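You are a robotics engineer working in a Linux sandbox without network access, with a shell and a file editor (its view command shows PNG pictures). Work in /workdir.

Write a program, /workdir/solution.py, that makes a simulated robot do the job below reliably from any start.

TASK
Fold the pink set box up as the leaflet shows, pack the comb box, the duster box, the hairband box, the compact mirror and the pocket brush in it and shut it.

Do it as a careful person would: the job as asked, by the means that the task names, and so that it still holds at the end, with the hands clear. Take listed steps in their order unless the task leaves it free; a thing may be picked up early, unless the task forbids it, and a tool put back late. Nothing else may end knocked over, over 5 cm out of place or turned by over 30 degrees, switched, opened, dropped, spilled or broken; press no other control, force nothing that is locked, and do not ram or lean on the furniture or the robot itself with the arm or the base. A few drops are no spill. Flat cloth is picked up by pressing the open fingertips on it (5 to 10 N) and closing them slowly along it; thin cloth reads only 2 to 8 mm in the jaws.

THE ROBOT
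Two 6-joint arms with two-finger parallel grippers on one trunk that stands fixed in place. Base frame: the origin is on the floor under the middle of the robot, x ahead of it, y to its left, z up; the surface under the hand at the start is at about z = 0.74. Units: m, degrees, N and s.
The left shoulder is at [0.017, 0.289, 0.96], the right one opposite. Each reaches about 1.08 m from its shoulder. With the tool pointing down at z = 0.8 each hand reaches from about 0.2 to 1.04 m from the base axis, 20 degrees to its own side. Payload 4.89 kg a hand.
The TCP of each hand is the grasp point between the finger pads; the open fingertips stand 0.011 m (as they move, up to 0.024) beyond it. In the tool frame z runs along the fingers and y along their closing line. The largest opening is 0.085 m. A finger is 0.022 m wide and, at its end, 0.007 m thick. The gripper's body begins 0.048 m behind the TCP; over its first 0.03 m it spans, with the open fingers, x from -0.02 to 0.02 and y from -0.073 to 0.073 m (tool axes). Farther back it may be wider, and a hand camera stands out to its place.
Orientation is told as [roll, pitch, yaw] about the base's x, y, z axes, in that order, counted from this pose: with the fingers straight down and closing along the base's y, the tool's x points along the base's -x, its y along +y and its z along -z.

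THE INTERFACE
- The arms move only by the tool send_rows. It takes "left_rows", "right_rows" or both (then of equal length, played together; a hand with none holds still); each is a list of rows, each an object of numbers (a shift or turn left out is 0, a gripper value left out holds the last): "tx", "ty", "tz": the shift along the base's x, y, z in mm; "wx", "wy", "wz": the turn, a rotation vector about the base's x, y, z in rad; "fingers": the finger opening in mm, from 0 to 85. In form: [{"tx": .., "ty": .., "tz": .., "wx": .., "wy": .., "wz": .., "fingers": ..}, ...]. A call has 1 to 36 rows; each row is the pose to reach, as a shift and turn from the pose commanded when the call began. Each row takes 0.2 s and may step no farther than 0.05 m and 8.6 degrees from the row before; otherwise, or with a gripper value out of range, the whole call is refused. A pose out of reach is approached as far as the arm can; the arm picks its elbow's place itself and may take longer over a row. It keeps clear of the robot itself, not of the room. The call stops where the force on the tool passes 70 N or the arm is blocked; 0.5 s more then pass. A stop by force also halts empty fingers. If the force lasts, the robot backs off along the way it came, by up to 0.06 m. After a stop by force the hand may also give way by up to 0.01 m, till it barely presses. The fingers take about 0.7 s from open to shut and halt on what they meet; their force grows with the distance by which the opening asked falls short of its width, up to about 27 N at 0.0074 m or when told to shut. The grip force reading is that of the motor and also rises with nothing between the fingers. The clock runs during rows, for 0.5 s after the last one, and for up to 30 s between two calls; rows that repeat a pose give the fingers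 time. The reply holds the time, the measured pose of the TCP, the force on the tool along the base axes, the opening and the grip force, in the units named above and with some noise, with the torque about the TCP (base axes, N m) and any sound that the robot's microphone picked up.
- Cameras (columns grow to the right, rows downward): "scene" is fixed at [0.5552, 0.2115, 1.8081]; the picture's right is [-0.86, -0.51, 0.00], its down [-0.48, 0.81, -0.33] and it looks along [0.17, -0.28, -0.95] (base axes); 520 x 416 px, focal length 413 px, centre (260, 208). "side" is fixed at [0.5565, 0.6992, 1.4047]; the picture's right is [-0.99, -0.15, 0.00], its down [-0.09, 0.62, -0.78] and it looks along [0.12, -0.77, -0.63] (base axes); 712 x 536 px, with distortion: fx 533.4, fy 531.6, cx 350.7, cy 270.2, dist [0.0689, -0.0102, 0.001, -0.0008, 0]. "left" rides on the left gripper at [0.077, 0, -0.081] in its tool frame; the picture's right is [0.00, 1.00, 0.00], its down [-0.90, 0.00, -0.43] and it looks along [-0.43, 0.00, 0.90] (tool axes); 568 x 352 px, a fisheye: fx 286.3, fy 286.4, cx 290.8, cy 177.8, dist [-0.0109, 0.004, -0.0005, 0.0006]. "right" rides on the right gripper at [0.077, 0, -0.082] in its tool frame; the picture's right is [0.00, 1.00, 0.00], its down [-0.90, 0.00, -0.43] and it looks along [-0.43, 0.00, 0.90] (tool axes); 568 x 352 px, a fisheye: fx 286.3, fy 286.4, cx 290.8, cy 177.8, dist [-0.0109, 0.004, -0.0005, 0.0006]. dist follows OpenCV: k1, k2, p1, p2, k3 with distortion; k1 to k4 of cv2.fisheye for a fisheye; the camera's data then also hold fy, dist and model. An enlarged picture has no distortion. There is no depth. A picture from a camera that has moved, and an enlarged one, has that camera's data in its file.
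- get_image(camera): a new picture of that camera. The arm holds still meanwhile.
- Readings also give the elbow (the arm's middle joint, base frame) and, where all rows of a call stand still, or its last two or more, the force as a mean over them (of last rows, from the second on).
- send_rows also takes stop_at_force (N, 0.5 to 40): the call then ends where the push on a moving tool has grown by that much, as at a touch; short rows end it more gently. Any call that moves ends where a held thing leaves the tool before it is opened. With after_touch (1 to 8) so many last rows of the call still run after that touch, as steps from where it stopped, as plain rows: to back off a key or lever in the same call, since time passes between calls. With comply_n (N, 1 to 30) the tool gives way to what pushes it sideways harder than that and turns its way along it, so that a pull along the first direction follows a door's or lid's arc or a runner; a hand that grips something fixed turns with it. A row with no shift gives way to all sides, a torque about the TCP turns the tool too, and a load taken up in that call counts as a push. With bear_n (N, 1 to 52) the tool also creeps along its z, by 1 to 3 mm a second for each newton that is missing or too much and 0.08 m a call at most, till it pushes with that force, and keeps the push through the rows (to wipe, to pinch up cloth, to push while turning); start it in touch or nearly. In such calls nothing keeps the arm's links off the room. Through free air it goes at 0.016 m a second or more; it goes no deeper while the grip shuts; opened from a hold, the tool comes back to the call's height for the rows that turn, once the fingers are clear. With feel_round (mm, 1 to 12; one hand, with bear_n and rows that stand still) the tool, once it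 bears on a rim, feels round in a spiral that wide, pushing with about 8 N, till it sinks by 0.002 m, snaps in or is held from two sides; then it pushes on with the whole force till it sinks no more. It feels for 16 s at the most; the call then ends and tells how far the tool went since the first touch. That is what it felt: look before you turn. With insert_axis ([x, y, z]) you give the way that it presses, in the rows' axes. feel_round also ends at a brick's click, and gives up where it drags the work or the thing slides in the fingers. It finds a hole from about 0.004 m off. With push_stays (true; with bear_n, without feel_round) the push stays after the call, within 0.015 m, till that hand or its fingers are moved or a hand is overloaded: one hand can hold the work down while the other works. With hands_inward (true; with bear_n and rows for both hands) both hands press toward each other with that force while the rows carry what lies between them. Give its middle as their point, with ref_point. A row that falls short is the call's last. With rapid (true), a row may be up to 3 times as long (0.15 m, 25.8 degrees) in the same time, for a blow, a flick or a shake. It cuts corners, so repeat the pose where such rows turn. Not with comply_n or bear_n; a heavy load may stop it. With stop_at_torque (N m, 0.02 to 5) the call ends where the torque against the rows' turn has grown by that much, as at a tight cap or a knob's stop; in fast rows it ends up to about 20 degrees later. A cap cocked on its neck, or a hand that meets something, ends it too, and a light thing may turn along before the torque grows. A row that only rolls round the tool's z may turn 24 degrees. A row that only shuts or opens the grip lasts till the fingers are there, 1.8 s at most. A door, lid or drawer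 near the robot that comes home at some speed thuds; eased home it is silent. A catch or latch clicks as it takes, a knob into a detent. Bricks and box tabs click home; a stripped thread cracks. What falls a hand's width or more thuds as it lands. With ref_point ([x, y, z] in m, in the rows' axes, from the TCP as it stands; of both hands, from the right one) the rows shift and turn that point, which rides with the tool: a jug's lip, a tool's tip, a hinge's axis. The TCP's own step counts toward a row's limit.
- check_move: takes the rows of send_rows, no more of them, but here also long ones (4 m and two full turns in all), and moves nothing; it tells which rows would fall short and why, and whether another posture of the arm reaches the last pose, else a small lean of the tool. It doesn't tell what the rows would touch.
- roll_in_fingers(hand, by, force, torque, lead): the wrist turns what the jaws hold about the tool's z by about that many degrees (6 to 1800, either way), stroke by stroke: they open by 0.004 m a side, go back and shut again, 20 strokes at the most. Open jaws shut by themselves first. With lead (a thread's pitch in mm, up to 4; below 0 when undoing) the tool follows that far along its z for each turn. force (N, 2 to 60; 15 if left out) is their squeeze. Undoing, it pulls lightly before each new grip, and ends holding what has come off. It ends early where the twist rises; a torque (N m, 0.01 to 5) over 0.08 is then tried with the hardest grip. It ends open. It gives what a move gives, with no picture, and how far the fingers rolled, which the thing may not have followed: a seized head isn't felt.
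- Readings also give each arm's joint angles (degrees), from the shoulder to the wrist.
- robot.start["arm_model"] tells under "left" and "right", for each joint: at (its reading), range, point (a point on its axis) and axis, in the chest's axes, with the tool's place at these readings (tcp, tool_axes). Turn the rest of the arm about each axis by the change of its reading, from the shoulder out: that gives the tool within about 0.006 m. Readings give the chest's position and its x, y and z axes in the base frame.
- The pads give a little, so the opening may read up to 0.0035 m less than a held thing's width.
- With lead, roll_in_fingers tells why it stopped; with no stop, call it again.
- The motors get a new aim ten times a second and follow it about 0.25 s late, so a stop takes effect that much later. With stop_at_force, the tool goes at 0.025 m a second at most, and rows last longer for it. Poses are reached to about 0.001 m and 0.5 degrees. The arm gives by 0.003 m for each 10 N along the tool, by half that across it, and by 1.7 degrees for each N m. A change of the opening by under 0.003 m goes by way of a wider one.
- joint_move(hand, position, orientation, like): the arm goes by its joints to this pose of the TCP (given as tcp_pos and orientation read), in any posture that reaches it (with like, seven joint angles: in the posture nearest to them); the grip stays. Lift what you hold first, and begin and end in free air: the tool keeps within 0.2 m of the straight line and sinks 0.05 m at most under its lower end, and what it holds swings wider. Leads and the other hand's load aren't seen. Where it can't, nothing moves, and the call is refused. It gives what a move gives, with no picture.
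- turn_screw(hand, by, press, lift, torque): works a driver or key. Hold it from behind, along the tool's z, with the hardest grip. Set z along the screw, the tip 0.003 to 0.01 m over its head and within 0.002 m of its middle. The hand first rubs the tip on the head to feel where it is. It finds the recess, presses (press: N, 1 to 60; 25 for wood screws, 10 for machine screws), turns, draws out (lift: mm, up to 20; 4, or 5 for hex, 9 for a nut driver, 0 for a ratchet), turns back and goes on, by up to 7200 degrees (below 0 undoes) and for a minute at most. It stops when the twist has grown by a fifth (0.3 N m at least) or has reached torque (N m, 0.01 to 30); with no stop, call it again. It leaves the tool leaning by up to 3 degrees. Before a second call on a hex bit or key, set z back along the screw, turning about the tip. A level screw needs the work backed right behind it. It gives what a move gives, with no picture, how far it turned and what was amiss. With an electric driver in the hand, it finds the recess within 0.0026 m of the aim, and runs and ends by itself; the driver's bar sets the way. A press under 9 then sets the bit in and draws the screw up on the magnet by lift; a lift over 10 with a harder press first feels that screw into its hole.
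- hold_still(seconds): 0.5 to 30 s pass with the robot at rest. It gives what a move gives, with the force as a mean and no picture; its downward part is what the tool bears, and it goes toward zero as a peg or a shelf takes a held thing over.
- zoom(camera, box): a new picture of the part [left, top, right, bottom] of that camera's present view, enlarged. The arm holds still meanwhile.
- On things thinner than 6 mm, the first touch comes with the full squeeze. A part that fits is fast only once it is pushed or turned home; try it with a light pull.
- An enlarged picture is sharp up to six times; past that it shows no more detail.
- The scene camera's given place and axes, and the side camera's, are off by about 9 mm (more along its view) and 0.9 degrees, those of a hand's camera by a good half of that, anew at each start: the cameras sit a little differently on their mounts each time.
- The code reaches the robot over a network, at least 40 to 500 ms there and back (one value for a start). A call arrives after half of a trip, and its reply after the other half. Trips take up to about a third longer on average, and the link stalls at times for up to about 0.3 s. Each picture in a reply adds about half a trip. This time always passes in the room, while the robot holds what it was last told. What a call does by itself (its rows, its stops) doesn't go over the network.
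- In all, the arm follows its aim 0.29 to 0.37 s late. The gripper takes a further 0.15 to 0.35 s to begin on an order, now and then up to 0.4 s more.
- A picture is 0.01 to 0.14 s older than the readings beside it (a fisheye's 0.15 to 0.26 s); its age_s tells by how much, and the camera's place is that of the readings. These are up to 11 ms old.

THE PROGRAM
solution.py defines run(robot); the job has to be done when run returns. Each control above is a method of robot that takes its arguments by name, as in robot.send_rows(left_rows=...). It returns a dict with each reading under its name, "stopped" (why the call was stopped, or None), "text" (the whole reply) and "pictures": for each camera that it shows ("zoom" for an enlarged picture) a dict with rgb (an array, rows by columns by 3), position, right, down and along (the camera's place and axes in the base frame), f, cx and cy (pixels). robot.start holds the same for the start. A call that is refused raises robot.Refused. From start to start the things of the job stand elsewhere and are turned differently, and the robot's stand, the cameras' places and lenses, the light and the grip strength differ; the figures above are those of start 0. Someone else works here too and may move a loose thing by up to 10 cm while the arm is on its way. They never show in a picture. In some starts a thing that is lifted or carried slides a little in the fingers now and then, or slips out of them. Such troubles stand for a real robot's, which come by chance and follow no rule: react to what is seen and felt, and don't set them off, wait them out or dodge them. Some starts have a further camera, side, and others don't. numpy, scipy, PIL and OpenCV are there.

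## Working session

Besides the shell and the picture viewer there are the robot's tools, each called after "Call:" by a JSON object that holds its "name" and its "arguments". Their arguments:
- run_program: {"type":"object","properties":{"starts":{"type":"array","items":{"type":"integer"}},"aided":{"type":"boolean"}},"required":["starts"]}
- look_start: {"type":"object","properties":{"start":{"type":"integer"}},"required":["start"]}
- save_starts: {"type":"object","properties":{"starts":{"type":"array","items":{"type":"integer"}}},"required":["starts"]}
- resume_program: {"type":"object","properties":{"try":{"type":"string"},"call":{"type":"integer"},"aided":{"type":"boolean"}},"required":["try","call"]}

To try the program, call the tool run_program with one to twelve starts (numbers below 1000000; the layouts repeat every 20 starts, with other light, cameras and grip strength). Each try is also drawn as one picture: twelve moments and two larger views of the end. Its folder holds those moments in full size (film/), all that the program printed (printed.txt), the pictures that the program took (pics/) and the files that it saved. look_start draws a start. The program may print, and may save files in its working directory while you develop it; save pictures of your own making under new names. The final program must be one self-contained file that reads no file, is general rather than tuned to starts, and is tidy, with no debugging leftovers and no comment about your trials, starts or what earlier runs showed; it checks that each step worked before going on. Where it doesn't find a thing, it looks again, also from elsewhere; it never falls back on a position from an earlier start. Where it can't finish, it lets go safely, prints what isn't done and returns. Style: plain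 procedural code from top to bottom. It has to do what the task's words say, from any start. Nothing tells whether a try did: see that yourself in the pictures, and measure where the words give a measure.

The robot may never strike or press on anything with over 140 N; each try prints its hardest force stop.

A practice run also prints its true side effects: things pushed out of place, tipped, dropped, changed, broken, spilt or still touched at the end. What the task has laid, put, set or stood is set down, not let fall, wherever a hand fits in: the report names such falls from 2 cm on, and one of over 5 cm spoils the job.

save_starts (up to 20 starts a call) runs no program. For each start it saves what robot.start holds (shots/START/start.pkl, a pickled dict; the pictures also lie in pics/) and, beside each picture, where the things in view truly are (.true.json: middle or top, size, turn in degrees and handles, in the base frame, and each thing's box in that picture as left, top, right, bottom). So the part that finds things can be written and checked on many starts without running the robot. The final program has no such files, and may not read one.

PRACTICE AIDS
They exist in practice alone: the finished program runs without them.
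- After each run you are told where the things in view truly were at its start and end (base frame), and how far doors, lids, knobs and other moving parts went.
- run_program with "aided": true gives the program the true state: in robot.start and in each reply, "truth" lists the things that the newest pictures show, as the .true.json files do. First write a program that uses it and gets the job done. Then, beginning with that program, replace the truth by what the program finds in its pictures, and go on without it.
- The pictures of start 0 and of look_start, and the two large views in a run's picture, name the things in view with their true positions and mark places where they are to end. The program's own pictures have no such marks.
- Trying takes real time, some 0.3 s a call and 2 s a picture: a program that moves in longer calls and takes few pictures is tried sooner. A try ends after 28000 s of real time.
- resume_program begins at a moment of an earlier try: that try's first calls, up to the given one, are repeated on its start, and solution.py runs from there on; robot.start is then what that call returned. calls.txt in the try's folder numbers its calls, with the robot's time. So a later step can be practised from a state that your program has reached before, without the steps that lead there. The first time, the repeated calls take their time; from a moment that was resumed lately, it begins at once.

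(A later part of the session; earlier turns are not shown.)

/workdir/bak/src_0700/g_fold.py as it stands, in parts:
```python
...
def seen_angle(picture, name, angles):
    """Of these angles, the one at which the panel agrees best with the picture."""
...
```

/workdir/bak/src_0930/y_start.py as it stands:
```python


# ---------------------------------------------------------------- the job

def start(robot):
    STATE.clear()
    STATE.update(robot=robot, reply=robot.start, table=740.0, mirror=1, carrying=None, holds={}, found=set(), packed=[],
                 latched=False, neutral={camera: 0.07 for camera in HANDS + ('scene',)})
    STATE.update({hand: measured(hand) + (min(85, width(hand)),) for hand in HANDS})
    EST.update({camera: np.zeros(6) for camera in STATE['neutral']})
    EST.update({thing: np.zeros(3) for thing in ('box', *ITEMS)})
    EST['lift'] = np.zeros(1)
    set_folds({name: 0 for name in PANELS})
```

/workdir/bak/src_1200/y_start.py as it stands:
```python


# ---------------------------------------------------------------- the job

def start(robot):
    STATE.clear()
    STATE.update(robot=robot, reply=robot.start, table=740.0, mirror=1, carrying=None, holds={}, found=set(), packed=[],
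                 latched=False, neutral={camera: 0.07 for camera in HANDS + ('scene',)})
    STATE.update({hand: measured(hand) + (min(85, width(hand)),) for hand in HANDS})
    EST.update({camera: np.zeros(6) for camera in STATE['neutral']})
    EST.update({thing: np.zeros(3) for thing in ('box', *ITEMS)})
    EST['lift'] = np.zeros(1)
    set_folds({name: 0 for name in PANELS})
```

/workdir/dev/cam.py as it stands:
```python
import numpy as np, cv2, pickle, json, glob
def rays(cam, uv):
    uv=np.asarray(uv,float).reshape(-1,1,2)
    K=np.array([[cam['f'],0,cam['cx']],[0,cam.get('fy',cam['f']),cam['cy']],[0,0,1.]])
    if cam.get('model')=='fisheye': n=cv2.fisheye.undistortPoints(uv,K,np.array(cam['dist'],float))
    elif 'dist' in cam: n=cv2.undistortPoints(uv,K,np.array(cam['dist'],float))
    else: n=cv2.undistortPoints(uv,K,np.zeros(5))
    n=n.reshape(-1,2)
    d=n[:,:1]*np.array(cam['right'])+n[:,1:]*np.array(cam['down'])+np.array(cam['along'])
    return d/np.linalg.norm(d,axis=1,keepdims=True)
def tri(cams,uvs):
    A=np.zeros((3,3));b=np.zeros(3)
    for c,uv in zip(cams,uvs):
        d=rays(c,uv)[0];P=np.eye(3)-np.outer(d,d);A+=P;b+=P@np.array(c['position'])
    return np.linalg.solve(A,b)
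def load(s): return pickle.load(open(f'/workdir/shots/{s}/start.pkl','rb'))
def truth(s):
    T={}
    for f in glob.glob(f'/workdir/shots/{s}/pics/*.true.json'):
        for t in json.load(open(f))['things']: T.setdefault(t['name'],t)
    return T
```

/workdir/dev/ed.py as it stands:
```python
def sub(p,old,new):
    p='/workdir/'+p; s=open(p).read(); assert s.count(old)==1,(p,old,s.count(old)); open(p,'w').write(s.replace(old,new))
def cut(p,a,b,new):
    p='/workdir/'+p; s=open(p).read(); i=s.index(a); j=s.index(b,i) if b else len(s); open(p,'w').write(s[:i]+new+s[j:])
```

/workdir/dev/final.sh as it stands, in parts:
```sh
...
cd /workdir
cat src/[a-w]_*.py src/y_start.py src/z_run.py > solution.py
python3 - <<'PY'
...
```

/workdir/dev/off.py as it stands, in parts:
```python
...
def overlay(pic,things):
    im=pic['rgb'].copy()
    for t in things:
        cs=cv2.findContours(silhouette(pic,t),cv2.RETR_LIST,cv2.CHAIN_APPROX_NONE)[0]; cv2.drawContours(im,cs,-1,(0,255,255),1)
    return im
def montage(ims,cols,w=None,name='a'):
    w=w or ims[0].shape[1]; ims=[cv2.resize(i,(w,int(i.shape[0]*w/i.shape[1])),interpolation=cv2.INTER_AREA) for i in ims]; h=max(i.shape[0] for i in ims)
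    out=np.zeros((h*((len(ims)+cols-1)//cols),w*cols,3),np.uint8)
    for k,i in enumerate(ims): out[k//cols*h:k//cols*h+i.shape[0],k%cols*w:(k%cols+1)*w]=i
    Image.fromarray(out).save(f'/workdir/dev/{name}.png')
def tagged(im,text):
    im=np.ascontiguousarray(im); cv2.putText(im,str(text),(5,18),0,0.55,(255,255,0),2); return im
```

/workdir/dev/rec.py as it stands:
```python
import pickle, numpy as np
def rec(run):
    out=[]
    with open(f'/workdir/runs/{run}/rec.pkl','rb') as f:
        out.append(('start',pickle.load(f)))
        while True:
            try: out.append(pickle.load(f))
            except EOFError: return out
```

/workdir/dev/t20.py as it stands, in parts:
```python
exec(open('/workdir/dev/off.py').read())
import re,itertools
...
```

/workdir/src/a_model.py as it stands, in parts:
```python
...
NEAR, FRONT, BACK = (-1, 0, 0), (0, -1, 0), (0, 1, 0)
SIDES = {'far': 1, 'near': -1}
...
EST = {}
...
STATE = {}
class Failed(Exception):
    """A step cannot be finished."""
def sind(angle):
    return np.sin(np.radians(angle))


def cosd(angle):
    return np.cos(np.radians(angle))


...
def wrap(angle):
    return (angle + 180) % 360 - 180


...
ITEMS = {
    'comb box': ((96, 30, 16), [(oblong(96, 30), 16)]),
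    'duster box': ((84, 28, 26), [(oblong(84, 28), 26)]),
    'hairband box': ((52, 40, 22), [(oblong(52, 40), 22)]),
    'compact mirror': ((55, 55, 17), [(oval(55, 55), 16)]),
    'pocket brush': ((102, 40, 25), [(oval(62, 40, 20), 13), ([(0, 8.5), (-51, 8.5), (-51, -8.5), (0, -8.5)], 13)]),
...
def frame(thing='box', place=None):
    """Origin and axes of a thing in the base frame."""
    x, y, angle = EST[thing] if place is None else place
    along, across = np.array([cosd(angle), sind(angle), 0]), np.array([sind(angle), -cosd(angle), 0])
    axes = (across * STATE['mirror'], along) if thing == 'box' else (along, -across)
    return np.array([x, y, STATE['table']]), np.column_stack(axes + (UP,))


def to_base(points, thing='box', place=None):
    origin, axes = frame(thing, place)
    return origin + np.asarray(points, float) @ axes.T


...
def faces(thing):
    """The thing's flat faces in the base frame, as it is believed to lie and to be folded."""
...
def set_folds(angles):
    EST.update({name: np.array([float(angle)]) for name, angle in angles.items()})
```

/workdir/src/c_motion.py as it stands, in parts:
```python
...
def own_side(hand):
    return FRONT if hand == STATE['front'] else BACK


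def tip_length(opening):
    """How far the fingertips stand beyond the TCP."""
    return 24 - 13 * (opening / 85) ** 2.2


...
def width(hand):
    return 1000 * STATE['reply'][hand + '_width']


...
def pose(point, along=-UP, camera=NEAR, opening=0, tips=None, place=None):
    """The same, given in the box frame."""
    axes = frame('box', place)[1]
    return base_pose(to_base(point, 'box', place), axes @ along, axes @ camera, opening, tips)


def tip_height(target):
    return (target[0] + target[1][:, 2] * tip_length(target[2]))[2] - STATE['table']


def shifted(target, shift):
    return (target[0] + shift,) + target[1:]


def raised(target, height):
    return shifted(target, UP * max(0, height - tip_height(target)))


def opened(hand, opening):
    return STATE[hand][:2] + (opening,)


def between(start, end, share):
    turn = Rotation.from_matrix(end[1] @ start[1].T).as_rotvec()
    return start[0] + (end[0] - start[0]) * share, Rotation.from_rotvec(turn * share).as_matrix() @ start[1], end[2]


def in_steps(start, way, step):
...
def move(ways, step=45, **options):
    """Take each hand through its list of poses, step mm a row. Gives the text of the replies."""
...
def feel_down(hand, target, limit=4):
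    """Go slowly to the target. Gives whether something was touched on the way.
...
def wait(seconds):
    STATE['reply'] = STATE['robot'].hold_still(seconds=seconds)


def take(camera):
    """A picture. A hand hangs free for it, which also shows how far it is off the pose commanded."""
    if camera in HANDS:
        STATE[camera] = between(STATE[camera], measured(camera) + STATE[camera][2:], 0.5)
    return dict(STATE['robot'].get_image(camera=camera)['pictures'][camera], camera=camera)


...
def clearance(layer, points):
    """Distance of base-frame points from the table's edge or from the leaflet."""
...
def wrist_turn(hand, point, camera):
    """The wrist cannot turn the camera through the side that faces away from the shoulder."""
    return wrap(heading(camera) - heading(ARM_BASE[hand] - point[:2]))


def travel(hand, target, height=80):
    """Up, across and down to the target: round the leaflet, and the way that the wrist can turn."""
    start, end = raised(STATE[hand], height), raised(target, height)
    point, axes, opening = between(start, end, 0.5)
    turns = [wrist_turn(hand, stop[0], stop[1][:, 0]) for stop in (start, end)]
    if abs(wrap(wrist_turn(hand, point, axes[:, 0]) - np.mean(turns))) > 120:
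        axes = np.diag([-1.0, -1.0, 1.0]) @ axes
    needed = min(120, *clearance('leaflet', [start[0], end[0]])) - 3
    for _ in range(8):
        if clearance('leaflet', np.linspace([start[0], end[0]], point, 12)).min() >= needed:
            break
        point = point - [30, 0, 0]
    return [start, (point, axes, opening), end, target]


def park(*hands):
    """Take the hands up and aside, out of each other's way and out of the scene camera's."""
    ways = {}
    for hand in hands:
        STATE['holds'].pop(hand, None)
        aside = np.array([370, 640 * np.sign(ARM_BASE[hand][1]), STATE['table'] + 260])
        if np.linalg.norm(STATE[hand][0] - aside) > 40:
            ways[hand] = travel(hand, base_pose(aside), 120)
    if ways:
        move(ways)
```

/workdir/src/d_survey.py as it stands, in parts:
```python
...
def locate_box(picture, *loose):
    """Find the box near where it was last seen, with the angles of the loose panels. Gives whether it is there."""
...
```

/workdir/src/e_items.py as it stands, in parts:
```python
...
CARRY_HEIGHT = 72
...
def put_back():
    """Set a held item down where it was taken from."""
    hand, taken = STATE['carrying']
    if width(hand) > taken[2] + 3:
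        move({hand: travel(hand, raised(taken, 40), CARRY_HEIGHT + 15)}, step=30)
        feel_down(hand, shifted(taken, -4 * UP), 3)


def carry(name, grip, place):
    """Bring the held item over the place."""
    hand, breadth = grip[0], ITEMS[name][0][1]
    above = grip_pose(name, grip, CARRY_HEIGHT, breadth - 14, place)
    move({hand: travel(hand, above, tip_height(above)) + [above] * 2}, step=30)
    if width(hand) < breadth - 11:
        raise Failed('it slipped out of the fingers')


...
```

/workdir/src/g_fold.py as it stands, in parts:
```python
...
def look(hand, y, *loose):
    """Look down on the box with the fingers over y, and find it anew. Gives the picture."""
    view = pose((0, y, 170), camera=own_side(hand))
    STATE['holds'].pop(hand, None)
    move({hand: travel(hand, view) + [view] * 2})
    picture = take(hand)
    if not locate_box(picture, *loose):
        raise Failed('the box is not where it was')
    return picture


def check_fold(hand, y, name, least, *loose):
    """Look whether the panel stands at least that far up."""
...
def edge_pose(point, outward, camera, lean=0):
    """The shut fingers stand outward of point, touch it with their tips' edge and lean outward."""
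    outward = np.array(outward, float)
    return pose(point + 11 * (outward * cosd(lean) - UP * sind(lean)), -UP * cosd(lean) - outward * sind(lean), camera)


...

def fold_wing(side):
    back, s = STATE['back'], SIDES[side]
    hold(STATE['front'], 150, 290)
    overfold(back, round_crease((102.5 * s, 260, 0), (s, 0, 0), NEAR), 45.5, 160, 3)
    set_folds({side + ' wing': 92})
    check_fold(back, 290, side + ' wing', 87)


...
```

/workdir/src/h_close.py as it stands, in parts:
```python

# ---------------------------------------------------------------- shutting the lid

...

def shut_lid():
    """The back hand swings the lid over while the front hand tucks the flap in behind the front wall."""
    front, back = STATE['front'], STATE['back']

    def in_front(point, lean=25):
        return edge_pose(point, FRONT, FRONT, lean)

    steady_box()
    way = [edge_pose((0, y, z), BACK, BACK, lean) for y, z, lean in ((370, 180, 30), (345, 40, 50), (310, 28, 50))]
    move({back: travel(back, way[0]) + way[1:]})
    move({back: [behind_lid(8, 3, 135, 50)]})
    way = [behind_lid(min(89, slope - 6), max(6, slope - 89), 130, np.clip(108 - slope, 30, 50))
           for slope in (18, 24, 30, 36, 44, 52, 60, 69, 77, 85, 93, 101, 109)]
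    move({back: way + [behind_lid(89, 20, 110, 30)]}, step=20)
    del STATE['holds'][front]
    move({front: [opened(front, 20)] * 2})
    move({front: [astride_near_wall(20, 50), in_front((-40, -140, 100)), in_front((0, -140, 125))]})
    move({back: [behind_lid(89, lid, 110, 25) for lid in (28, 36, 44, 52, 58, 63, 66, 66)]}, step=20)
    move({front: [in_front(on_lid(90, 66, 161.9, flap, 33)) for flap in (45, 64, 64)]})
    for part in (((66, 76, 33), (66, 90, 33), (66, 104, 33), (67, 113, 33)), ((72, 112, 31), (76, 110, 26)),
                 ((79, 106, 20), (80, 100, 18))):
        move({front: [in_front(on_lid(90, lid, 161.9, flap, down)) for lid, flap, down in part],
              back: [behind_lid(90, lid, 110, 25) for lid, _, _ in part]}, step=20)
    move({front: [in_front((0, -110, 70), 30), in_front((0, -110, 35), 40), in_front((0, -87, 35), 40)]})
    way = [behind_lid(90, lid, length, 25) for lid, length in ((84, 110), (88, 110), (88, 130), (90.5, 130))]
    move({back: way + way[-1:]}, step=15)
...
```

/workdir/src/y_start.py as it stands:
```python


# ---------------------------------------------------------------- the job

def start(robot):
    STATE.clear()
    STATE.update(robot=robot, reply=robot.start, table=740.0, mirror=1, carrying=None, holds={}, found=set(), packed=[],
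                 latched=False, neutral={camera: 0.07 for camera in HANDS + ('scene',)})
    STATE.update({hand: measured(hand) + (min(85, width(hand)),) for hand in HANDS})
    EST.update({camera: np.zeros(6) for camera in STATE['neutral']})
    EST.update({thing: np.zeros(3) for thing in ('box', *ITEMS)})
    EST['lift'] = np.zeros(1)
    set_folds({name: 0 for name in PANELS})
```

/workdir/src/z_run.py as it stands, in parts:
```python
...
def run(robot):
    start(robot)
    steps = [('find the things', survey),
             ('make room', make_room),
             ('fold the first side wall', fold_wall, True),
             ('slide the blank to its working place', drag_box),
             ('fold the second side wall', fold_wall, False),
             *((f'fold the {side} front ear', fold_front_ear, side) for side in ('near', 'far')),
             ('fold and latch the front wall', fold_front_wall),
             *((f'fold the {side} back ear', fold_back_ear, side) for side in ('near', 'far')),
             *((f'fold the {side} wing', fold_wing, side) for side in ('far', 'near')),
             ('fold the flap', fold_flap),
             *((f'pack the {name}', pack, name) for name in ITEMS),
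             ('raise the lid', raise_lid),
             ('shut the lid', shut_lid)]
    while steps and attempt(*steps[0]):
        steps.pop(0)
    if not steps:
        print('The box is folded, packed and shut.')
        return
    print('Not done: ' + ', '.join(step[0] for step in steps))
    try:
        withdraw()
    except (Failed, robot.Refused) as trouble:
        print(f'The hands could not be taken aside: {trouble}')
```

```bash
cd /workdir; cat > /tmp/e6.py <<'EOF'
import sys; sys.path.insert(0,'/workdir/dev')
from ed import *
cut('src/g_fold.py','def fold_wing',None,'')
s=open('/workdir/src/g_fold.py').read().rstrip('\n')+'\n'; open('/workdir/src/g_fold.py','w').write(s)
cut('src/c_motion.py','def travel','def park','''def over_card(target):
    """The pose, raised so far that the hand and what it carries are clear of the card."""
    card = np.vstack(faces('box'))
    apart = np.linalg.norm((card - target[0] - target[1][:, 2] * tip_length(target[2]))[:, :2], axis=1)
    return raised(target, (card[:, 2] - STATE['table'] + 25 - 1.5 * (apart - 65).clip(0)).max())


def travel(hand, target, height=80, step=45):
    """Up, across and down to the target: over the card, round the leaflet, and the way that the wrist can turn."""
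    start, end = raised(STATE[hand], height), raised(target, height)
    point, axes, opening = between(start, end, 0.5)
    turns = [wrist_turn(hand, stop[0], stop[1][:, 0]) for stop in (start, end)]
    if abs(wrap(wrist_turn(hand, point, axes[:, 0]) - np.mean(turns))) > 120:
        axes = np.diag([-1.0, -1.0, 1.0]) @ axes
    needed = min(120, *clearance('leaflet', [start[0], end[0]])) - 3
    for _ in range(8):
        if clearance('leaflet', np.linspace([start[0], end[0]], point, 12)).min() >= needed:
            break
        point = point - [30, 0, 0]
    return [over_card(stop) for stop in [start] + in_steps(start, [(point, axes, opening), end], step)] + [target]


''')
sub('src/e_items.py',"travel(hand, above, tip_height(above)) +","travel(hand, above, tip_height(above), 30) +")
sub('src/e_items.py',"travel(hand, raised(taken, 40), CARRY_HEIGHT + 15)","travel(hand, raised(taken, 40), CARRY_HEIGHT + 15, 30)")
sub('src/g_fold.py',"view = pose((0, y, 170), camera=own_side(hand))","view = over_card(pose((0, y, 170), camera=own_side(hand)))")
cut('src/h_close.py','# ------','def shut_lid','''# ---------------------------------------------------------------- the lid

def ray(angle):
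    return np.array([0, cosd(angle), sind(angle)])


def on_lid(wall, lid, length, flap=0, down_flap=0):
    """A point on the outside of the lid, or of its flap, with the three creases at these angles."""
    return ((0, 84.6, 0) + 52.1 * ray(wall) + length * ray(wall + lid) + down_flap * ray(wall + lid + flap)
            + 0.85 * ray(wall + lid + flap - 90))


def behind_lid(wall, lid, length, lean):
    return edge_pose(on_lid(wall, lid, length), BACK, BACK, lean)


def astride_lid(wall, lid, flap, opening, away=0):
    """The fingers come over the flap's end, and their tips stand away beyond its crease."""
    return pose(on_lid(wall, lid, 161.9, flap, away), -ray(wall + lid + flap), NEAR, opening, 0)


def astride_near_wall(opening, away=0):
    return pose((-106, -12, 38) + away * ray(120), -ray(120), FRONT, opening, 0)


def tilted(target, angle):
    """The pose as it rides along when the box is tilted about its front edge."""
    edge, axes = to_base((0, -84.6, 0)), frame()[1]
    turn = axes @ Rotation.from_euler('x', angle, degrees=True).as_matrix() @ axes.T
    return edge + turn @ (target[0] - edge), turn @ target[1], target[2]


def pinch(hand, name):
    move({hand: [opened(hand, 0)] * 2})
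    if not 0.8 < width(hand) < 4:
        raise Failed(f'the {name} is not between the fingers')
    STATE['holds'][hand] = name


def release(hand):
    """Open the fingers a little, if they pinch the card, and draw them off it."""
    if STATE['holds'].pop(hand, None):
        move({hand: [opened(hand, 20)] * 2})
        move({hand: [shifted(STATE[hand], -70 * STATE[hand][1][:, 2])]})


def steady_box():
    """The front hand keeps the box from sliding and tipping: it holds it by the near wall."""
    front = STATE['front']
    if STATE['holds'].get(front) == 'near wall':
        return
    look(front, -90)
    move({front: travel(front, astride_near_wall(40, 60)) + [astride_near_wall(40, 30)] * 2})
    if feel_down(front, astride_near_wall(40)):
        raise Failed('the fingers do not get astride the near wall')
    pinch(front, 'near wall')


def hold_lid():
    """The back hand takes the lid, over the flap. A lid that lies too low for that is lifted by tilting the box."""
    front, back = STATE['front'], STATE['back']
    if STATE['holds'].get(back) == 'lid':
        return
    steady_box()
    wall, lid = EST['back wall'][0], EST['lid'][0]
    tilt = max(0, 34 - wall - lid)
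    way = [tilted(astride_lid(wall - tilt / 10, lid, 0, 70, away), tilt) for away in (80, 20, -15)]
    move({back: travel(back, way[0])})
    tilts = np.linspace(0, tilt, 8)
    move({front: [tilted(astride_near_wall(0), angle) for angle in tilts]})
    move({back: way[1:]})
    pinch(back, 'lid')
    move({front: [tilted(astride_near_wall(0), angle) for angle in tilts[::-1]],
          back: [tilted(astride_lid(wall + 0.9 * tilt - angle, lid, 0, 0, -15), angle) for angle in tilts[::-1]]})
    set_folds({'back wall': wall + 0.9 * tilt})


def swing_lid(wall, lid):
    """Swing the held lid till the back wall and the lid stand at these angles."""
    stops = np.linspace((EST['back wall'][0], EST['lid'][0]), (wall, lid), 8)
    move({STATE['back']: [astride_lid(*angles, 0, 0, -15) for angles in stops]})
    set_folds({'back wall': wall, 'lid': lid})


def raise_back_wall():
    """Stand the back wall up by the lid and keep it there. It springs back about half way."""
    back = STATE['back']
    hold_lid()
    swing_lid(89, 5)
    wait(6)
    swing_lid(48, 2)
    release(back)
    check_fold(back, 290, 'back wall', 30, 'lid')


def fold_wing(side):
    """The back hand holds the lid while the front hand hooks the wing by its upper edge and presses it round."""
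    front, s, wall, lid = STATE['front'], SIDES[side], 54, 3
    inward = ray(wall + lid + 90)

    def before_lid(x, length, height):
        return pose(on_lid(wall, lid, length) + (x * s, 0, 0) + height * inward, -ray(wall + lid + 60), FRONT)

    def at(angle, up=0, out=0):
        return before_lid(111 + out + 34 * cosd(angle), np.interp(angle, (80, 110), (144, 127)) + up,
                          34 * sind(angle) + np.interp(angle, (60, 105, 160), (-22, 6, 7.5)))

    hold_lid()
    swing_lid(wall, lid)
    release(front)
    way = [at(angle) for angle in (-12, 10, 35, 60, 80, 92, 105, 120, 138, 152, 162, 162, 162)]
    move({front: travel(front, at(-12, 45)) + way})
    wait(3)
    view = before_lid(0, 153, 90)
    move({front: [at(125), at(100), at(100, 0, 12), before_lid(117, 140, 90)] + [view] * 3})
    set_folds({side + ' wing': 92})
    picture = take(front)
    locate_box(picture, 'back wall', 'lid', side + ' wing')
    if seen_angle(picture, side + ' wing', range(0, 111, 2)) < 87:
        raise Failed(f'the {side} wing stands at only {EST[side + " wing"][0]:.0f} degrees')


def fold_flap():
    """The back hand takes the flap alone and turns it about its crease."""
    front, back = STATE['front'], STATE['back']
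    steady_box()
    release(back)
    wall, lid, flap = (EST[name][0] for name in ('back wall', 'lid', 'flap'))
    way = [astride_lid(wall, lid, flap, 60, away) for away in (70, 15)]
    move({back: travel(back, way[0]) + way[1:]})
    pinch(back, 'flap')
    move({back: [astride_lid(*angles, 0, 15) for angles in np.linspace((wall, lid, flap), (38, 2, 98), 13)]})
    wait(5)
    move({back: [astride_lid(*angles, 0, 15) for angles in np.linspace((38, 2, 98), (42, 0, 55), 6)]})
    set_folds({'back wall': 42, 'lid': 0, 'flap': 55})
    release(back)
    release(front)
    check_fold(back, 290, 'flap', 40, 'back wall', 'lid')


''')
cut('src/h_close.py',"    way = [edge_pose((0, y, z), BACK, BACK, lean) for y, z, lean in ((370","    move({back: [behind_lid(89, lid, 110, 25) for lid in (28",'''    way = [behind_lid(min(89, slope - 6), max(6, slope - 89), 130, np.clip(108 - slope, 30, 50))
           for slope in np.linspace(max(14, EST['back wall'][0] - 8), 109, 11)]
    move({back: travel(back, shifted(way[0], frame()[1] @ (0, 90, 0))) + way[:1]})
    move({back: way[1:] + [behind_lid(89, 20, 110, 30)]}, step=20)
    release(front)
    move({front: [in_front((-40, -140, 100)), in_front((0, -140, 125))]})
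''')
cut('src/z_run.py',"             *((f'fold the {side} wing'","             ('shut the lid'",'''             ('raise the back wall', raise_back_wall),
             *((f'fold the {side} wing', fold_wing, side) for side in ('far', 'near')),
             ('fold the flap', fold_flap),
             *((f'pack the {name}', pack, name) for name in ITEMS),
''')
EOF
python3 /tmp/e6.py; cat > dev/mkx.sh <<'EOF'
#!/bin/bash
# mkx.sh try call last-step-words : dev build that stops after the named step and does not retry after the resume point
cd /workdir
sed "s/^    while steps and attempt/    steps = steps[:[s[0] for s in steps].index('$3') + 1]\n    while steps and attempt/; s/^            if tries:/            if tries and _N[0] > $2 and ${4:-True}: return False\n            if tries:/" src/z_run.py > src/x_tmp.py
dev/mk2.sh x_tmp $1 $2
EOF
chmod +x dev/mkx.sh; dev/mkx.sh 043_start58 117 'fold the flap'
```

```text
(no output)
```

Call:
{"name": "resume_program", "arguments": {"try": "043_start58", "call": 117, "aided": true}}

```text
start 58: the program ran to its end; ended at 324 s after 20 calls; force stops 0; side effects: none; picture: runs/046_start58/film.png
truly, at the start (base frame, m): pink set box middle [0.688, -0.038, 0.741], turned 151.0 degrees; comb box middle [0.838, -0.48, 0.748], turned -79.0 degrees; pink set box inside top [0.688, -0.039, 0.742], turned 151.0 degrees; duster box middle [0.816, -0.305, 0.753], turned -139.0 degrees; hairband box middle [0.671, -0.452, 0.751], turned 178.0 degrees; compact mirror middle [0.56, 0.369, 0.748], turned -96.0 degrees; pocket brush middle [0.706, 0.383, 0.752], turned -67.0 degrees; pink set box right front ear middle [0.627, 0.124, 0.741], turned to -0.0 degrees (shut 90.0, open 0.0); pink set box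 lid flap middle [0.532, -0.318, 0.741], turned to 0.0 degrees (shut 90.0, open 0.0); pink set box right side middle [0.573, 0.026, 0.741], turned to 0.0 degrees (shut 90.0, open 0.0); pink set box lid middle [0.582, -0.228, 0.741], turned to 0.0 degrees (shut 90.0, open 0.0); pink set box right lid wing middle [0.473, -0.171, 0.741], turned to 0.0 degrees (shut 90.0, open 0.0); pink set box left lid wing middle [0.688, -0.291, 0.741], turned to 0.0 degrees (shut 90.0, open 0.0); pink set box front wall middle [0.742, 0.059, 0.741], turned to -0.0 degrees (shut 90.0, open 0.0); pink set box wall top middle [0.756, 0.084, 0.741], turned to -0.0 degrees (shut 90.0, open 0.0); pink set box right back ear middle [0.52, -0.07, 0.741], turned to 0.0 degrees (shut 90.0, open 0.0)
truly, at the end (base frame, m): pink set box middle [0.67, -0.031, 0.741], turned 178.0 degrees; comb box middle [0.838, -0.48, 0.748], turned -79.0 degrees; pink set box inside top [0.67, -0.032, 0.742], turned 178.0 degrees; duster box middle [0.749, -0.557, 0.753], turned -138.0 degrees; hairband box middle [0.671, -0.452, 0.751], turned 178.0 degrees; compact mirror middle [0.56, 0.369, 0.748], turned -96.0 degrees; pocket brush middle [0.706, 0.383, 0.752], turned -67.0 degrees
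truly, parts that move: pink set box right front ear turns from 90 (shut) to 0 (open) degrees: -0 at the start, -27.7 to 159.4 on the way, 89.6 at the end; pink set box lid flap turns from 90 (shut) to 0 (open) degrees: 0 at the start, -0.7 to 1 on the way, 0.7 at the end; pink set box right side turns from 90 (shut) to 0 (open) degrees: 0 at the start, 0 to 150 on the way, 89.8 at the end; pink set box lid turns from 90 (shut) to 0 (open) degrees: 0 at the start, -2.1 to 7.9 on the way, -1 at the end; pink set box right lid wing turns from 90 (shut) to 0 (open) degrees: 0 at the start, 0 to 0 on the way, 0 at the end; pink set box left lid wing turns from 90 (shut) to 0 (open) degrees: 0 at the start, 0 to 0.1 on the way, 0.1 at the end; pink set box front wall turns from 90 (shut) to 0 (open) degrees: -0 at the start, -0 to 90.6 on the way, 89.5 at the end; pink set box wall top turns from 90 (shut) to 0 (open) degrees: -0 at the start, -0 to 88 on the way, 85.5 at the end
Trying to raise the back wall: the box is not where it was
Not done: raise the back wall, fold the far wing, fold the near wing, fold the flap
```

```bash
cd /workdir; sed -n '/^\[118\]/,$p' runs/046_start58/log.txt | cut -c1-170; cat > /tmp/t.py <<'EOF'
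exec(open('/workdir/dev/off.py').read())
Rr=rec('046_start58'); ims=[]
for i in [k for k in range(118,len(Rr)) if Rr[k][0]=='get_image']:
    pic=at(Rr,i); ims.append(tagged(overlay(pic,['box']),i))
montage(ims,2)
EOF
python3 /tmp/t.py
```

```text
[118] look t=276.3 
[119] look pic left 
   > box True sup=0.83 [669. -29. -92.] err=(1.1,-0.3,0.04)
[120] steady_box t=279.8 
[121] steady_box t=282.1 
[122] pinch t=283.9 w=1.9 
[123] hold_lid t=288.8 
[124] hold_lid t=291.1 w=1.9 bw=-4 lid=-2
[125] hold_lid t=292.5 
[126] pinch t=294.6 w=2.0 lid=0
[127] hold_lid t=297.0 F(-1,-2,3) w=1.9 w=2.0 lid=8
[128] swing_lid t=300.9 w=2.0 lid=5
[129] raise_back_wall t=307.4 F(-1,0,3) 
[130] swing_lid t=309.9 w=2.0 lid=2
[131] release t=311.7 
[132] release t=313.0 lid=-1 bw=32
[133] look t=317.0 
[134] look pic right 
   > box False sup=0.25 [669. -29. -92.] err=(-0.9,-1.3,-0.01)
PRINT Trying to raise the back wall: the box is not where it was
PRINT Not done: raise the back wall, fold the far wing, fold the near wing, fold the flap
[135] let_go t=318.7 
[136] withdraw t=319.8 
[137] park t=324.2 
END real 1139
```

View /workdir/dev/a.png

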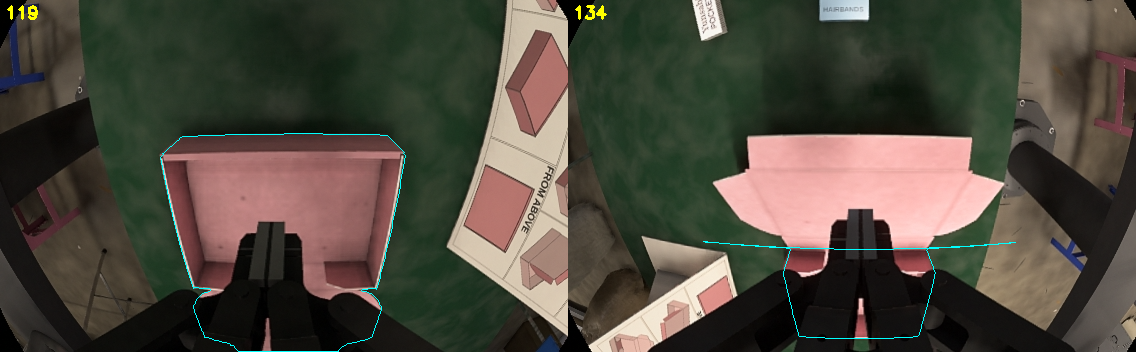

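```bash
cd /workdir; cat > /tmp/e7.py <<'EOF'
import sys; sys.path.insert(0,'/workdir/dev')
from ed import *
cut('src/h_close.py','def hold_lid','def shut_lid','''def hold_lid():
    """The back hand takes the lid, over the flap. A lid that lies too low for that is lifted by tilting the box."""
    front, back = STATE['front'], STATE['back']
    if STATE['holds'].get(back) == 'lid':
        return
    wall, lid = EST['back wall'][0], EST['lid'][0]
    tilt = 34 * (wall + lid < 22)
    steady_box()
    way = [tilted(astride_lid(wall - tilt / 7, lid, 0, 70, away), tilt) for away in (80, 20, -15)]
    move({back: travel(back, way[0])})
    tilts = np.linspace(0, tilt, 1 + tilt // 4)
    move({front: [tilted(astride_near_wall(0), angle) for angle in tilts]})
    move({back: way[1:]})
    pinch(back, 'lid')
    move({front: [tilted(astride_near_wall(0), angle) for angle in tilts[::-1]],
          back: [tilted(astride_lid(wall + tilt * 6 / 7 - angle, lid, 0, 0, -15), angle) for angle in tilts[::-1]]})
    set_folds({'back wall': wall + tilt * 6 / 7})


def raise_back_wall():
    """Stand the back wall up by the lid and keep it there a while. It springs back, so that the lid leans open."""
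    back = STATE['back']
    hold_lid()
    way = [astride_lid(*angles, 0, 0, -15) for angles in np.linspace((EST['back wall'][0], 4), (89, 5), 8)]
    move({back: way})
    wait(6)
    move({back: [astride_lid(*angles, 0, 0, -15) for angles in np.linspace((89, 5), (33, 0), 8)]})
    set_folds({'back wall': 32, 'lid': 0})
    release(back)
    check_fold(back, 290, 'back wall', 24)


def fold_wing(side):
    """The back hand holds the lid while the front hand hooks the wing by its upper edge and presses it round."""
    front, s, name = STATE['front'], SIDES[side], side + ' wing'
    hold_lid()
    release(front)
    wall, lid = EST['back wall'][0], EST['lid'][0]

    def over_lid(x, length, height):
        return pose(on_lid(wall, lid, length) + (x * s, 0, 0) + height * ray(wall + lid + 90), -ray(wall + lid + 60), FRONT)

    def at(angle, up=0, out=0):
        return over_lid(111 + out + 34 * cosd(angle), np.interp(angle, (80, 110), (144, 127)) + up,
                        34 * sind(angle) + np.interp(angle, (60, 105, 160), (-22, 6, 7.5)))

    way = [at(angle) for angle in (-12, 10, 35, 60, 80, 92, 105, 120, 138, 152, 162, 162, 162)]
    move({front: travel(front, at(-12, 45)) + way})
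    wait(3)
    move({front: [at(125), at(100), at(100, 0, 12), over_lid(117, 140, 90)] + [over_lid(0, 153, 90)] * 3})
    picture = take(front)
    seen_angle(picture, name, range(0, 111, 5))
    locate_box(picture, name)
    if EST[name][0] < 87:
        raise Failed(f'the {name} stands at only {EST[name][0]:.0f} degrees')


def fold_flap():
    """The back hand takes the flap alone and turns it about its crease."""
    front, back = STATE['front'], STATE['back']
    steady_box()
    release(back)
    wall, lid, flap = (EST[name][0] for name in ('back wall', 'lid', 'flap'))
    way = [astride_lid(wall, lid, flap, 60, away) for away in (70, 15)]
    move({back: travel(back, way[0]) + way[1:]})
    pinch(back, 'flap')
    move({back: [astride_lid(*angles, 0, 15) for angles in np.linspace((wall, lid, flap), (28, 2, 100), 13)]})
    wait(5)
    move({back: [astride_lid(*angles, 0, 15) for angles in np.linspace((28, 2, 100), (30, 0, 57), 6)]})
    set_folds({'back wall': 30, 'lid': 0, 'flap': 57})
    release(back)
    release(front)
    check_fold(back, 290, 'flap', 40, 'back wall')


''')
EOF
python3 /tmp/e7.py; dev/mkx.sh 043_start58 117 'fold the flap'
```

```text
(no output)
```

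Call:
{"name": "resume_program", "arguments": {"try": "043_start58", "call": 117, "aided": true}}

```text
start 58: the program ran to its end; ended at 337 s after 27 calls; force stops 0; side effects: none; picture: runs/047_start58/film.png
truly, at the start (base frame, m): pink set box middle [0.688, -0.038, 0.741], turned 151.0 degrees; comb box middle [0.838, -0.48, 0.748], turned -79.0 degrees; pink set box inside top [0.688, -0.039, 0.742], turned 151.0 degrees; duster box middle [0.816, -0.305, 0.753], turned -139.0 degrees; hairband box middle [0.671, -0.452, 0.751], turned 178.0 degrees; compact mirror middle [0.56, 0.369, 0.748], turned -96.0 degrees; pocket brush middle [0.706, 0.383, 0.752], turned -67.0 degrees; pink set box right front ear middle [0.627, 0.124, 0.741], turned to -0.0 degrees (shut 90.0, open 0.0); pink set box lid flap middle [0.532, -0.318, 0.741], turned to 0.0 degrees (shut 90.0, open 0.0); pink set box right side middle [0.573, 0.026, 0.741], turned to 0.0 degrees (shut 90.0, open 0.0); pink set box lid middle [0.582, -0.228, 0.741], turned to 0.0 degrees (shut 90.0, open 0.0); pink set box right lid wing middle [0.473, -0.171, 0.741], turned to 0.0 degrees (shut 90.0, open 0.0); pink set box left lid wing middle [0.688, -0.291, 0.741], turned to 0.0 degrees (shut 90.0, open 0.0); pink set box front wall middle [0.742, 0.059, 0.741], turned to -0.0 degrees (shut 90.0, open 0.0); pink set box wall top middle [0.756, 0.084, 0.741], turned to -0.0 degrees (shut 90.0, open 0.0); pink set box right back ear middle [0.52, -0.07, 0.741], turned to 0.0 degrees (shut 90.0, open 0.0)
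truly, at the end (base frame, m): pink set box middle [0.668, -0.032, 0.741], turned 178.0 degrees; comb box middle [0.838, -0.48, 0.748], turned -79.0 degrees; pink set box inside top [0.668, -0.033, 0.742], turned 178.0 degrees; duster box middle [0.749, -0.557, 0.753], turned -138.0 degrees; hairband box middle [0.671, -0.452, 0.751], turned 178.0 degrees; compact mirror middle [0.56, 0.369, 0.748], turned -96.0 degrees; pocket brush middle [0.706, 0.383, 0.752], turned -67.0 degrees; pink set box lid flap middle [0.657, -0.317, 0.865], turned to 0.4 degrees (shut 90.0, open 0.0); pink set box left lid wing middle [0.784, -0.237, 0.813], turned to 0.1 degrees (shut 90.0, open 0.0); pink set box lid middle [0.661, -0.23, 0.811], turned to -0.7 degrees (shut 90.0, open 0.0); pink set box right lid wing middle [0.538, -0.228, 0.813], turned to 0.0 degrees (shut 90.0, open 0.0); pink set box left back ear middle [0.743, -0.116, 0.767], turned to 91.2 degrees (shut 90.0, open 0.0); pink set box back wall middle [0.664, -0.138, 0.755], turned to 32.1 degrees (shut 90.0, open 0.0); pink set box right back ear middle [0.587, -0.112, 0.767], turned to 88.6 degrees (shut 90.0, open 0.0); pink set box left side middle [0.774, -0.036, 0.767], turned to 89.4 degrees (shut 90.0, open 0.0); pink set box right side middle [0.562, -0.028, 0.767], turned to 90.2 degrees (shut 90.0, open 0.0)
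truly, parts that move: pink set box right front ear turns from 90 (shut) to 0 (open) degrees: -0 at the start, -0 to -0 on the way, -0 at the end; pink set box lid flap turns from 90 (shut) to 0 (open) degrees: 0 at the start, -0.7 to 0.9 on the way, 0.4 at the end; pink set box right side turns from 90 (shut) to 0 (open) degrees: 0 at the start, 0 to 90.3 on the way, 90.2 at the end; pink set box lid turns from 90 (shut) to 0 (open) degrees: 0 at the start, -2 to 7.7 on the way, -0.7 at the end; pink set box right lid wing turns from 90 (shut) to 0 (open) degrees: 0 at the start, 0 to 0 on the way, 0 at the end; pink set box left lid wing turns from 90 (shut) to 0 (open) degrees: 0 at the start, 0 to 0.1 on the way, 0.1 at the end; pink set box front wall turns from 90 (shut) to 0 (open) degrees: -0 at the start, -0 to 89.5 on the way, 89.5 at the end; pink set box wall top turns from 90 (shut) to 0 (open) degrees: -0 at the start, -0 to 85.6 on the way, 85.4 at the end
Trying to fold the far wing: a pose was out of reach
Not done: fold the far wing, fold the near wing, fold the flap
The hands could not be taken aside: a pose was out of reach
```

```bash
cd /workdir; sed -n '/^\[124\]/,$p' runs/047_start58/log.txt | cut -c1-170; cat > dev/pics.py <<'EOF'
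exec(open('/workdir/dev/off.py').read())
Rr=rec(sys.argv[1]); ims=[]
for i in [k for k in range(int(sys.argv[2]),min(len(Rr),int(sys.argv[3]))) if Rr[k][0]=='get_image']:
    pic=at(Rr,i); ims.append(tagged(overlay(pic,['box']),i))
montage(ims,3,470)
EOF
python3 dev/pics.py 047_start58 125 999
```

```text
[124] hold_lid t=291.6 w=2.3 bw=-4 lid=-2
[125] hold_lid t=292.9 
[126] pinch t=295.2 w=1.7 lid=-0
[127] hold_lid t=297.8 F(0,-1,3) w=2.3 w=1.7 lid=8
[128] raise_back_wall t=301.7 w=1.7 lid=5
[129] raise_back_wall t=308.2 
[130] raise_back_wall t=312.0 F(-1,-3,0) w=1.7 lid=0
[131] release t=313.7 lid=-1
[132] release t=314.9 bw=32
[133] look t=319.2 
[134] look pic right 
   > box True sup=0.79 [668. -33. -92.] err=(-0.0,1.8,0.15)
   > seen back wall=30
   > box True sup=0.89 [668. -31. -92.] err=(0.0,0.4,0.11) back wall=32
[135] hold_lid t=323.4 
[136] hold_lid t=324.3 F(1,-1,3) w=2.3 
[137] hold_lid t=325.7 F(1,-1,3) 
[138] pinch t=327.6 F(1,-1,3) w=2.2 
[139] hold_lid t=328.6 F(0,-1,3) w=2.3 w=2.2 
[140] release t=330.1 
[141] release t=331.3 
[142] fold_wing t=334.0 left hand out of reach, approached as far as the arm can: row 10 (row 10: joint 3 at its e 
PRINT Trying to fold the far wing: a pose was out of reach
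PRINT Not done: fold the far wing, fold the near wing, fold the flap
[143] let_go t=336.0 
[144] withdraw t=337.1 left hand out of reach, approached as far as the arm can: row 2 (row 2: joint 3 at its end 
PRINT The hands could not be taken aside: a pose was out of reach
END real 261
```

View /workdir/dev/a.png

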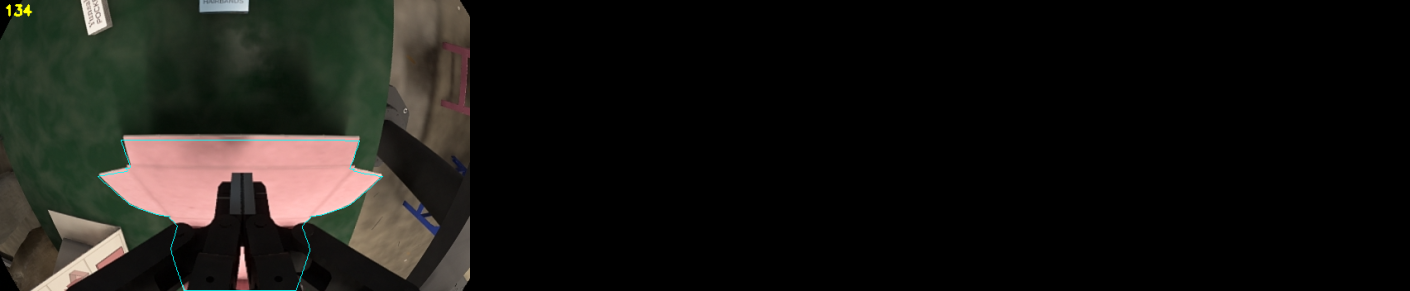

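```bash
cd /workdir; ls; ls src dev bak; wc -l src/*.py; cat dev/mk2.sh dev/mkx.sh dev/final.sh
```

```text
__pycache__
bak
dev
pics
runs
shots
solution.py
src
start0
bak:
solution_v1.py
src_0700
src_0850
src_0930
src_1200

dev:
a.png
b.png
cam.py
e1.py
e10.py
e11.py
e12.py
e13.py
e14.py
e15.py
e16.py
e17.py
e18.py
e19.py
e2.py
e20.py
e21.py
e22.py
e23.py
e24.py
e25.py
e3.py
e4.py
e5.py
e6.py
e7.py
e8.py
e9.py
ed.py
f.py
final.sh
geom.py
lg.py
lib.py
mk.sh
mk2.sh
mkx.sh
off.py
pics.py
rec.py
rect.py
sheet.py
survey.py
t1.py
t10.py
t11.py
t12.py
t13.py
t14.py
t15.py
t16.py
t17.py
t18.py
t19.py
t2.py
t20.py
t21.py
t3.py
t4.py
t5.py
t6.py
t7.py
t8.py
t9.py
tl.sh
wrap.py
wrap2.py

src:
a_model.py
b_vision.py
c_motion.py
d_survey.py
e_items.py
f_room.py
g_fold.py
h_close.py
x_catch.py
x_first.py
x_slide.py
x_survey.py
x_tmp.py
y_start.py
z_run.py
  148 src/a_model.py
  219 src/b_vision.py
  193 src/c_motion.py
  137 src/d_survey.py
  153 src/e_items.py
   91 src/f_room.py
  204 src/g_fold.py
  169 src/h_close.py
   43 src/x_catch.py
   10 src/x_first.py
   34 src/x_slide.py
   16 src/x_survey.py
   62 src/x_tmp.py
   13 src/y_start.py
   60 src/z_run.py
 1552 total
#!/bin/bash
# mk2.sh main [try call]
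cd /workdir
if [ -n "$2" ]; then R="('$2', $3)"; else R=None; fi
(cat src/[a-w]_*.py src/y_start.py src/$1.py; echo "RESUME = $R"; cat dev/wrap2.py) > solution.py; python3 -m py_compile solution.py; python3 -m pyflakes solution.py 2>/dev/null
#!/bin/bash
# mkx.sh try call last-step-words : dev build that stops after the named step and does not retry after the resume point
cd /workdir
sed "s/^    while steps and attempt/    steps = steps[:[s[0] for s in steps].index('$3') + 1]\n    while steps and attempt/; s/^            if tries:/            if tries and _N[0] > $2 and ${4:-True}: return False\n            if tries:/" src/z_run.py > src/x_tmp.py
dev/mk2.sh x_tmp $1 $2
#!/bin/bash
cd /workdir
cat src/[a-w]_*.py src/y_start.py src/z_run.py > solution.py
python3 - <<'PY'
import re,ast,collections
s=open('/workdir/solution.py').read()
s=re.sub(r'\n+(# -{20,})',r'\n\n\n\1',s); s=re.sub(r'\n{4,}','\n\n\n',s); open('/workdir/solution.py','w').write(s)
t=ast.parse(s); used=collections.Counter(n.id for n in ast.walk(t) if isinstance(n,ast.Name) and isinstance(n.ctx,ast.Load))
names=[n.name for n in t.body if isinstance(n,(ast.FunctionDef,ast.ClassDef))]+[a.asname or a.name for n in t.body if isinstance(n,(ast.Import,ast.ImportFrom)) for a in n.names]+[x.id for n in t.body if isinstance(n,ast.Assign) for tg in n.targets for x in ast.walk(tg) if isinstance(x,ast.Name)]
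print('unused:',[n for n in names if not used[n]])
import builtins
defined=set(names)|set(dir(builtins))|{n.id for n in ast.walk(t) if isinstance(n,ast.Name) and isinstance(n.ctx,ast.Store)}|{n.arg for n in ast.walk(t) if isinstance(n,ast.arg)}|{n.name for n in ast.walk(t) if isinstance(n,(ast.FunctionDef,ast.ExceptHandler))}
print('undefined:',[n for n in used if n not in defined],'lines',s.count('\n'),'longest',max(map(len,s.split('\n'))))
PY
```

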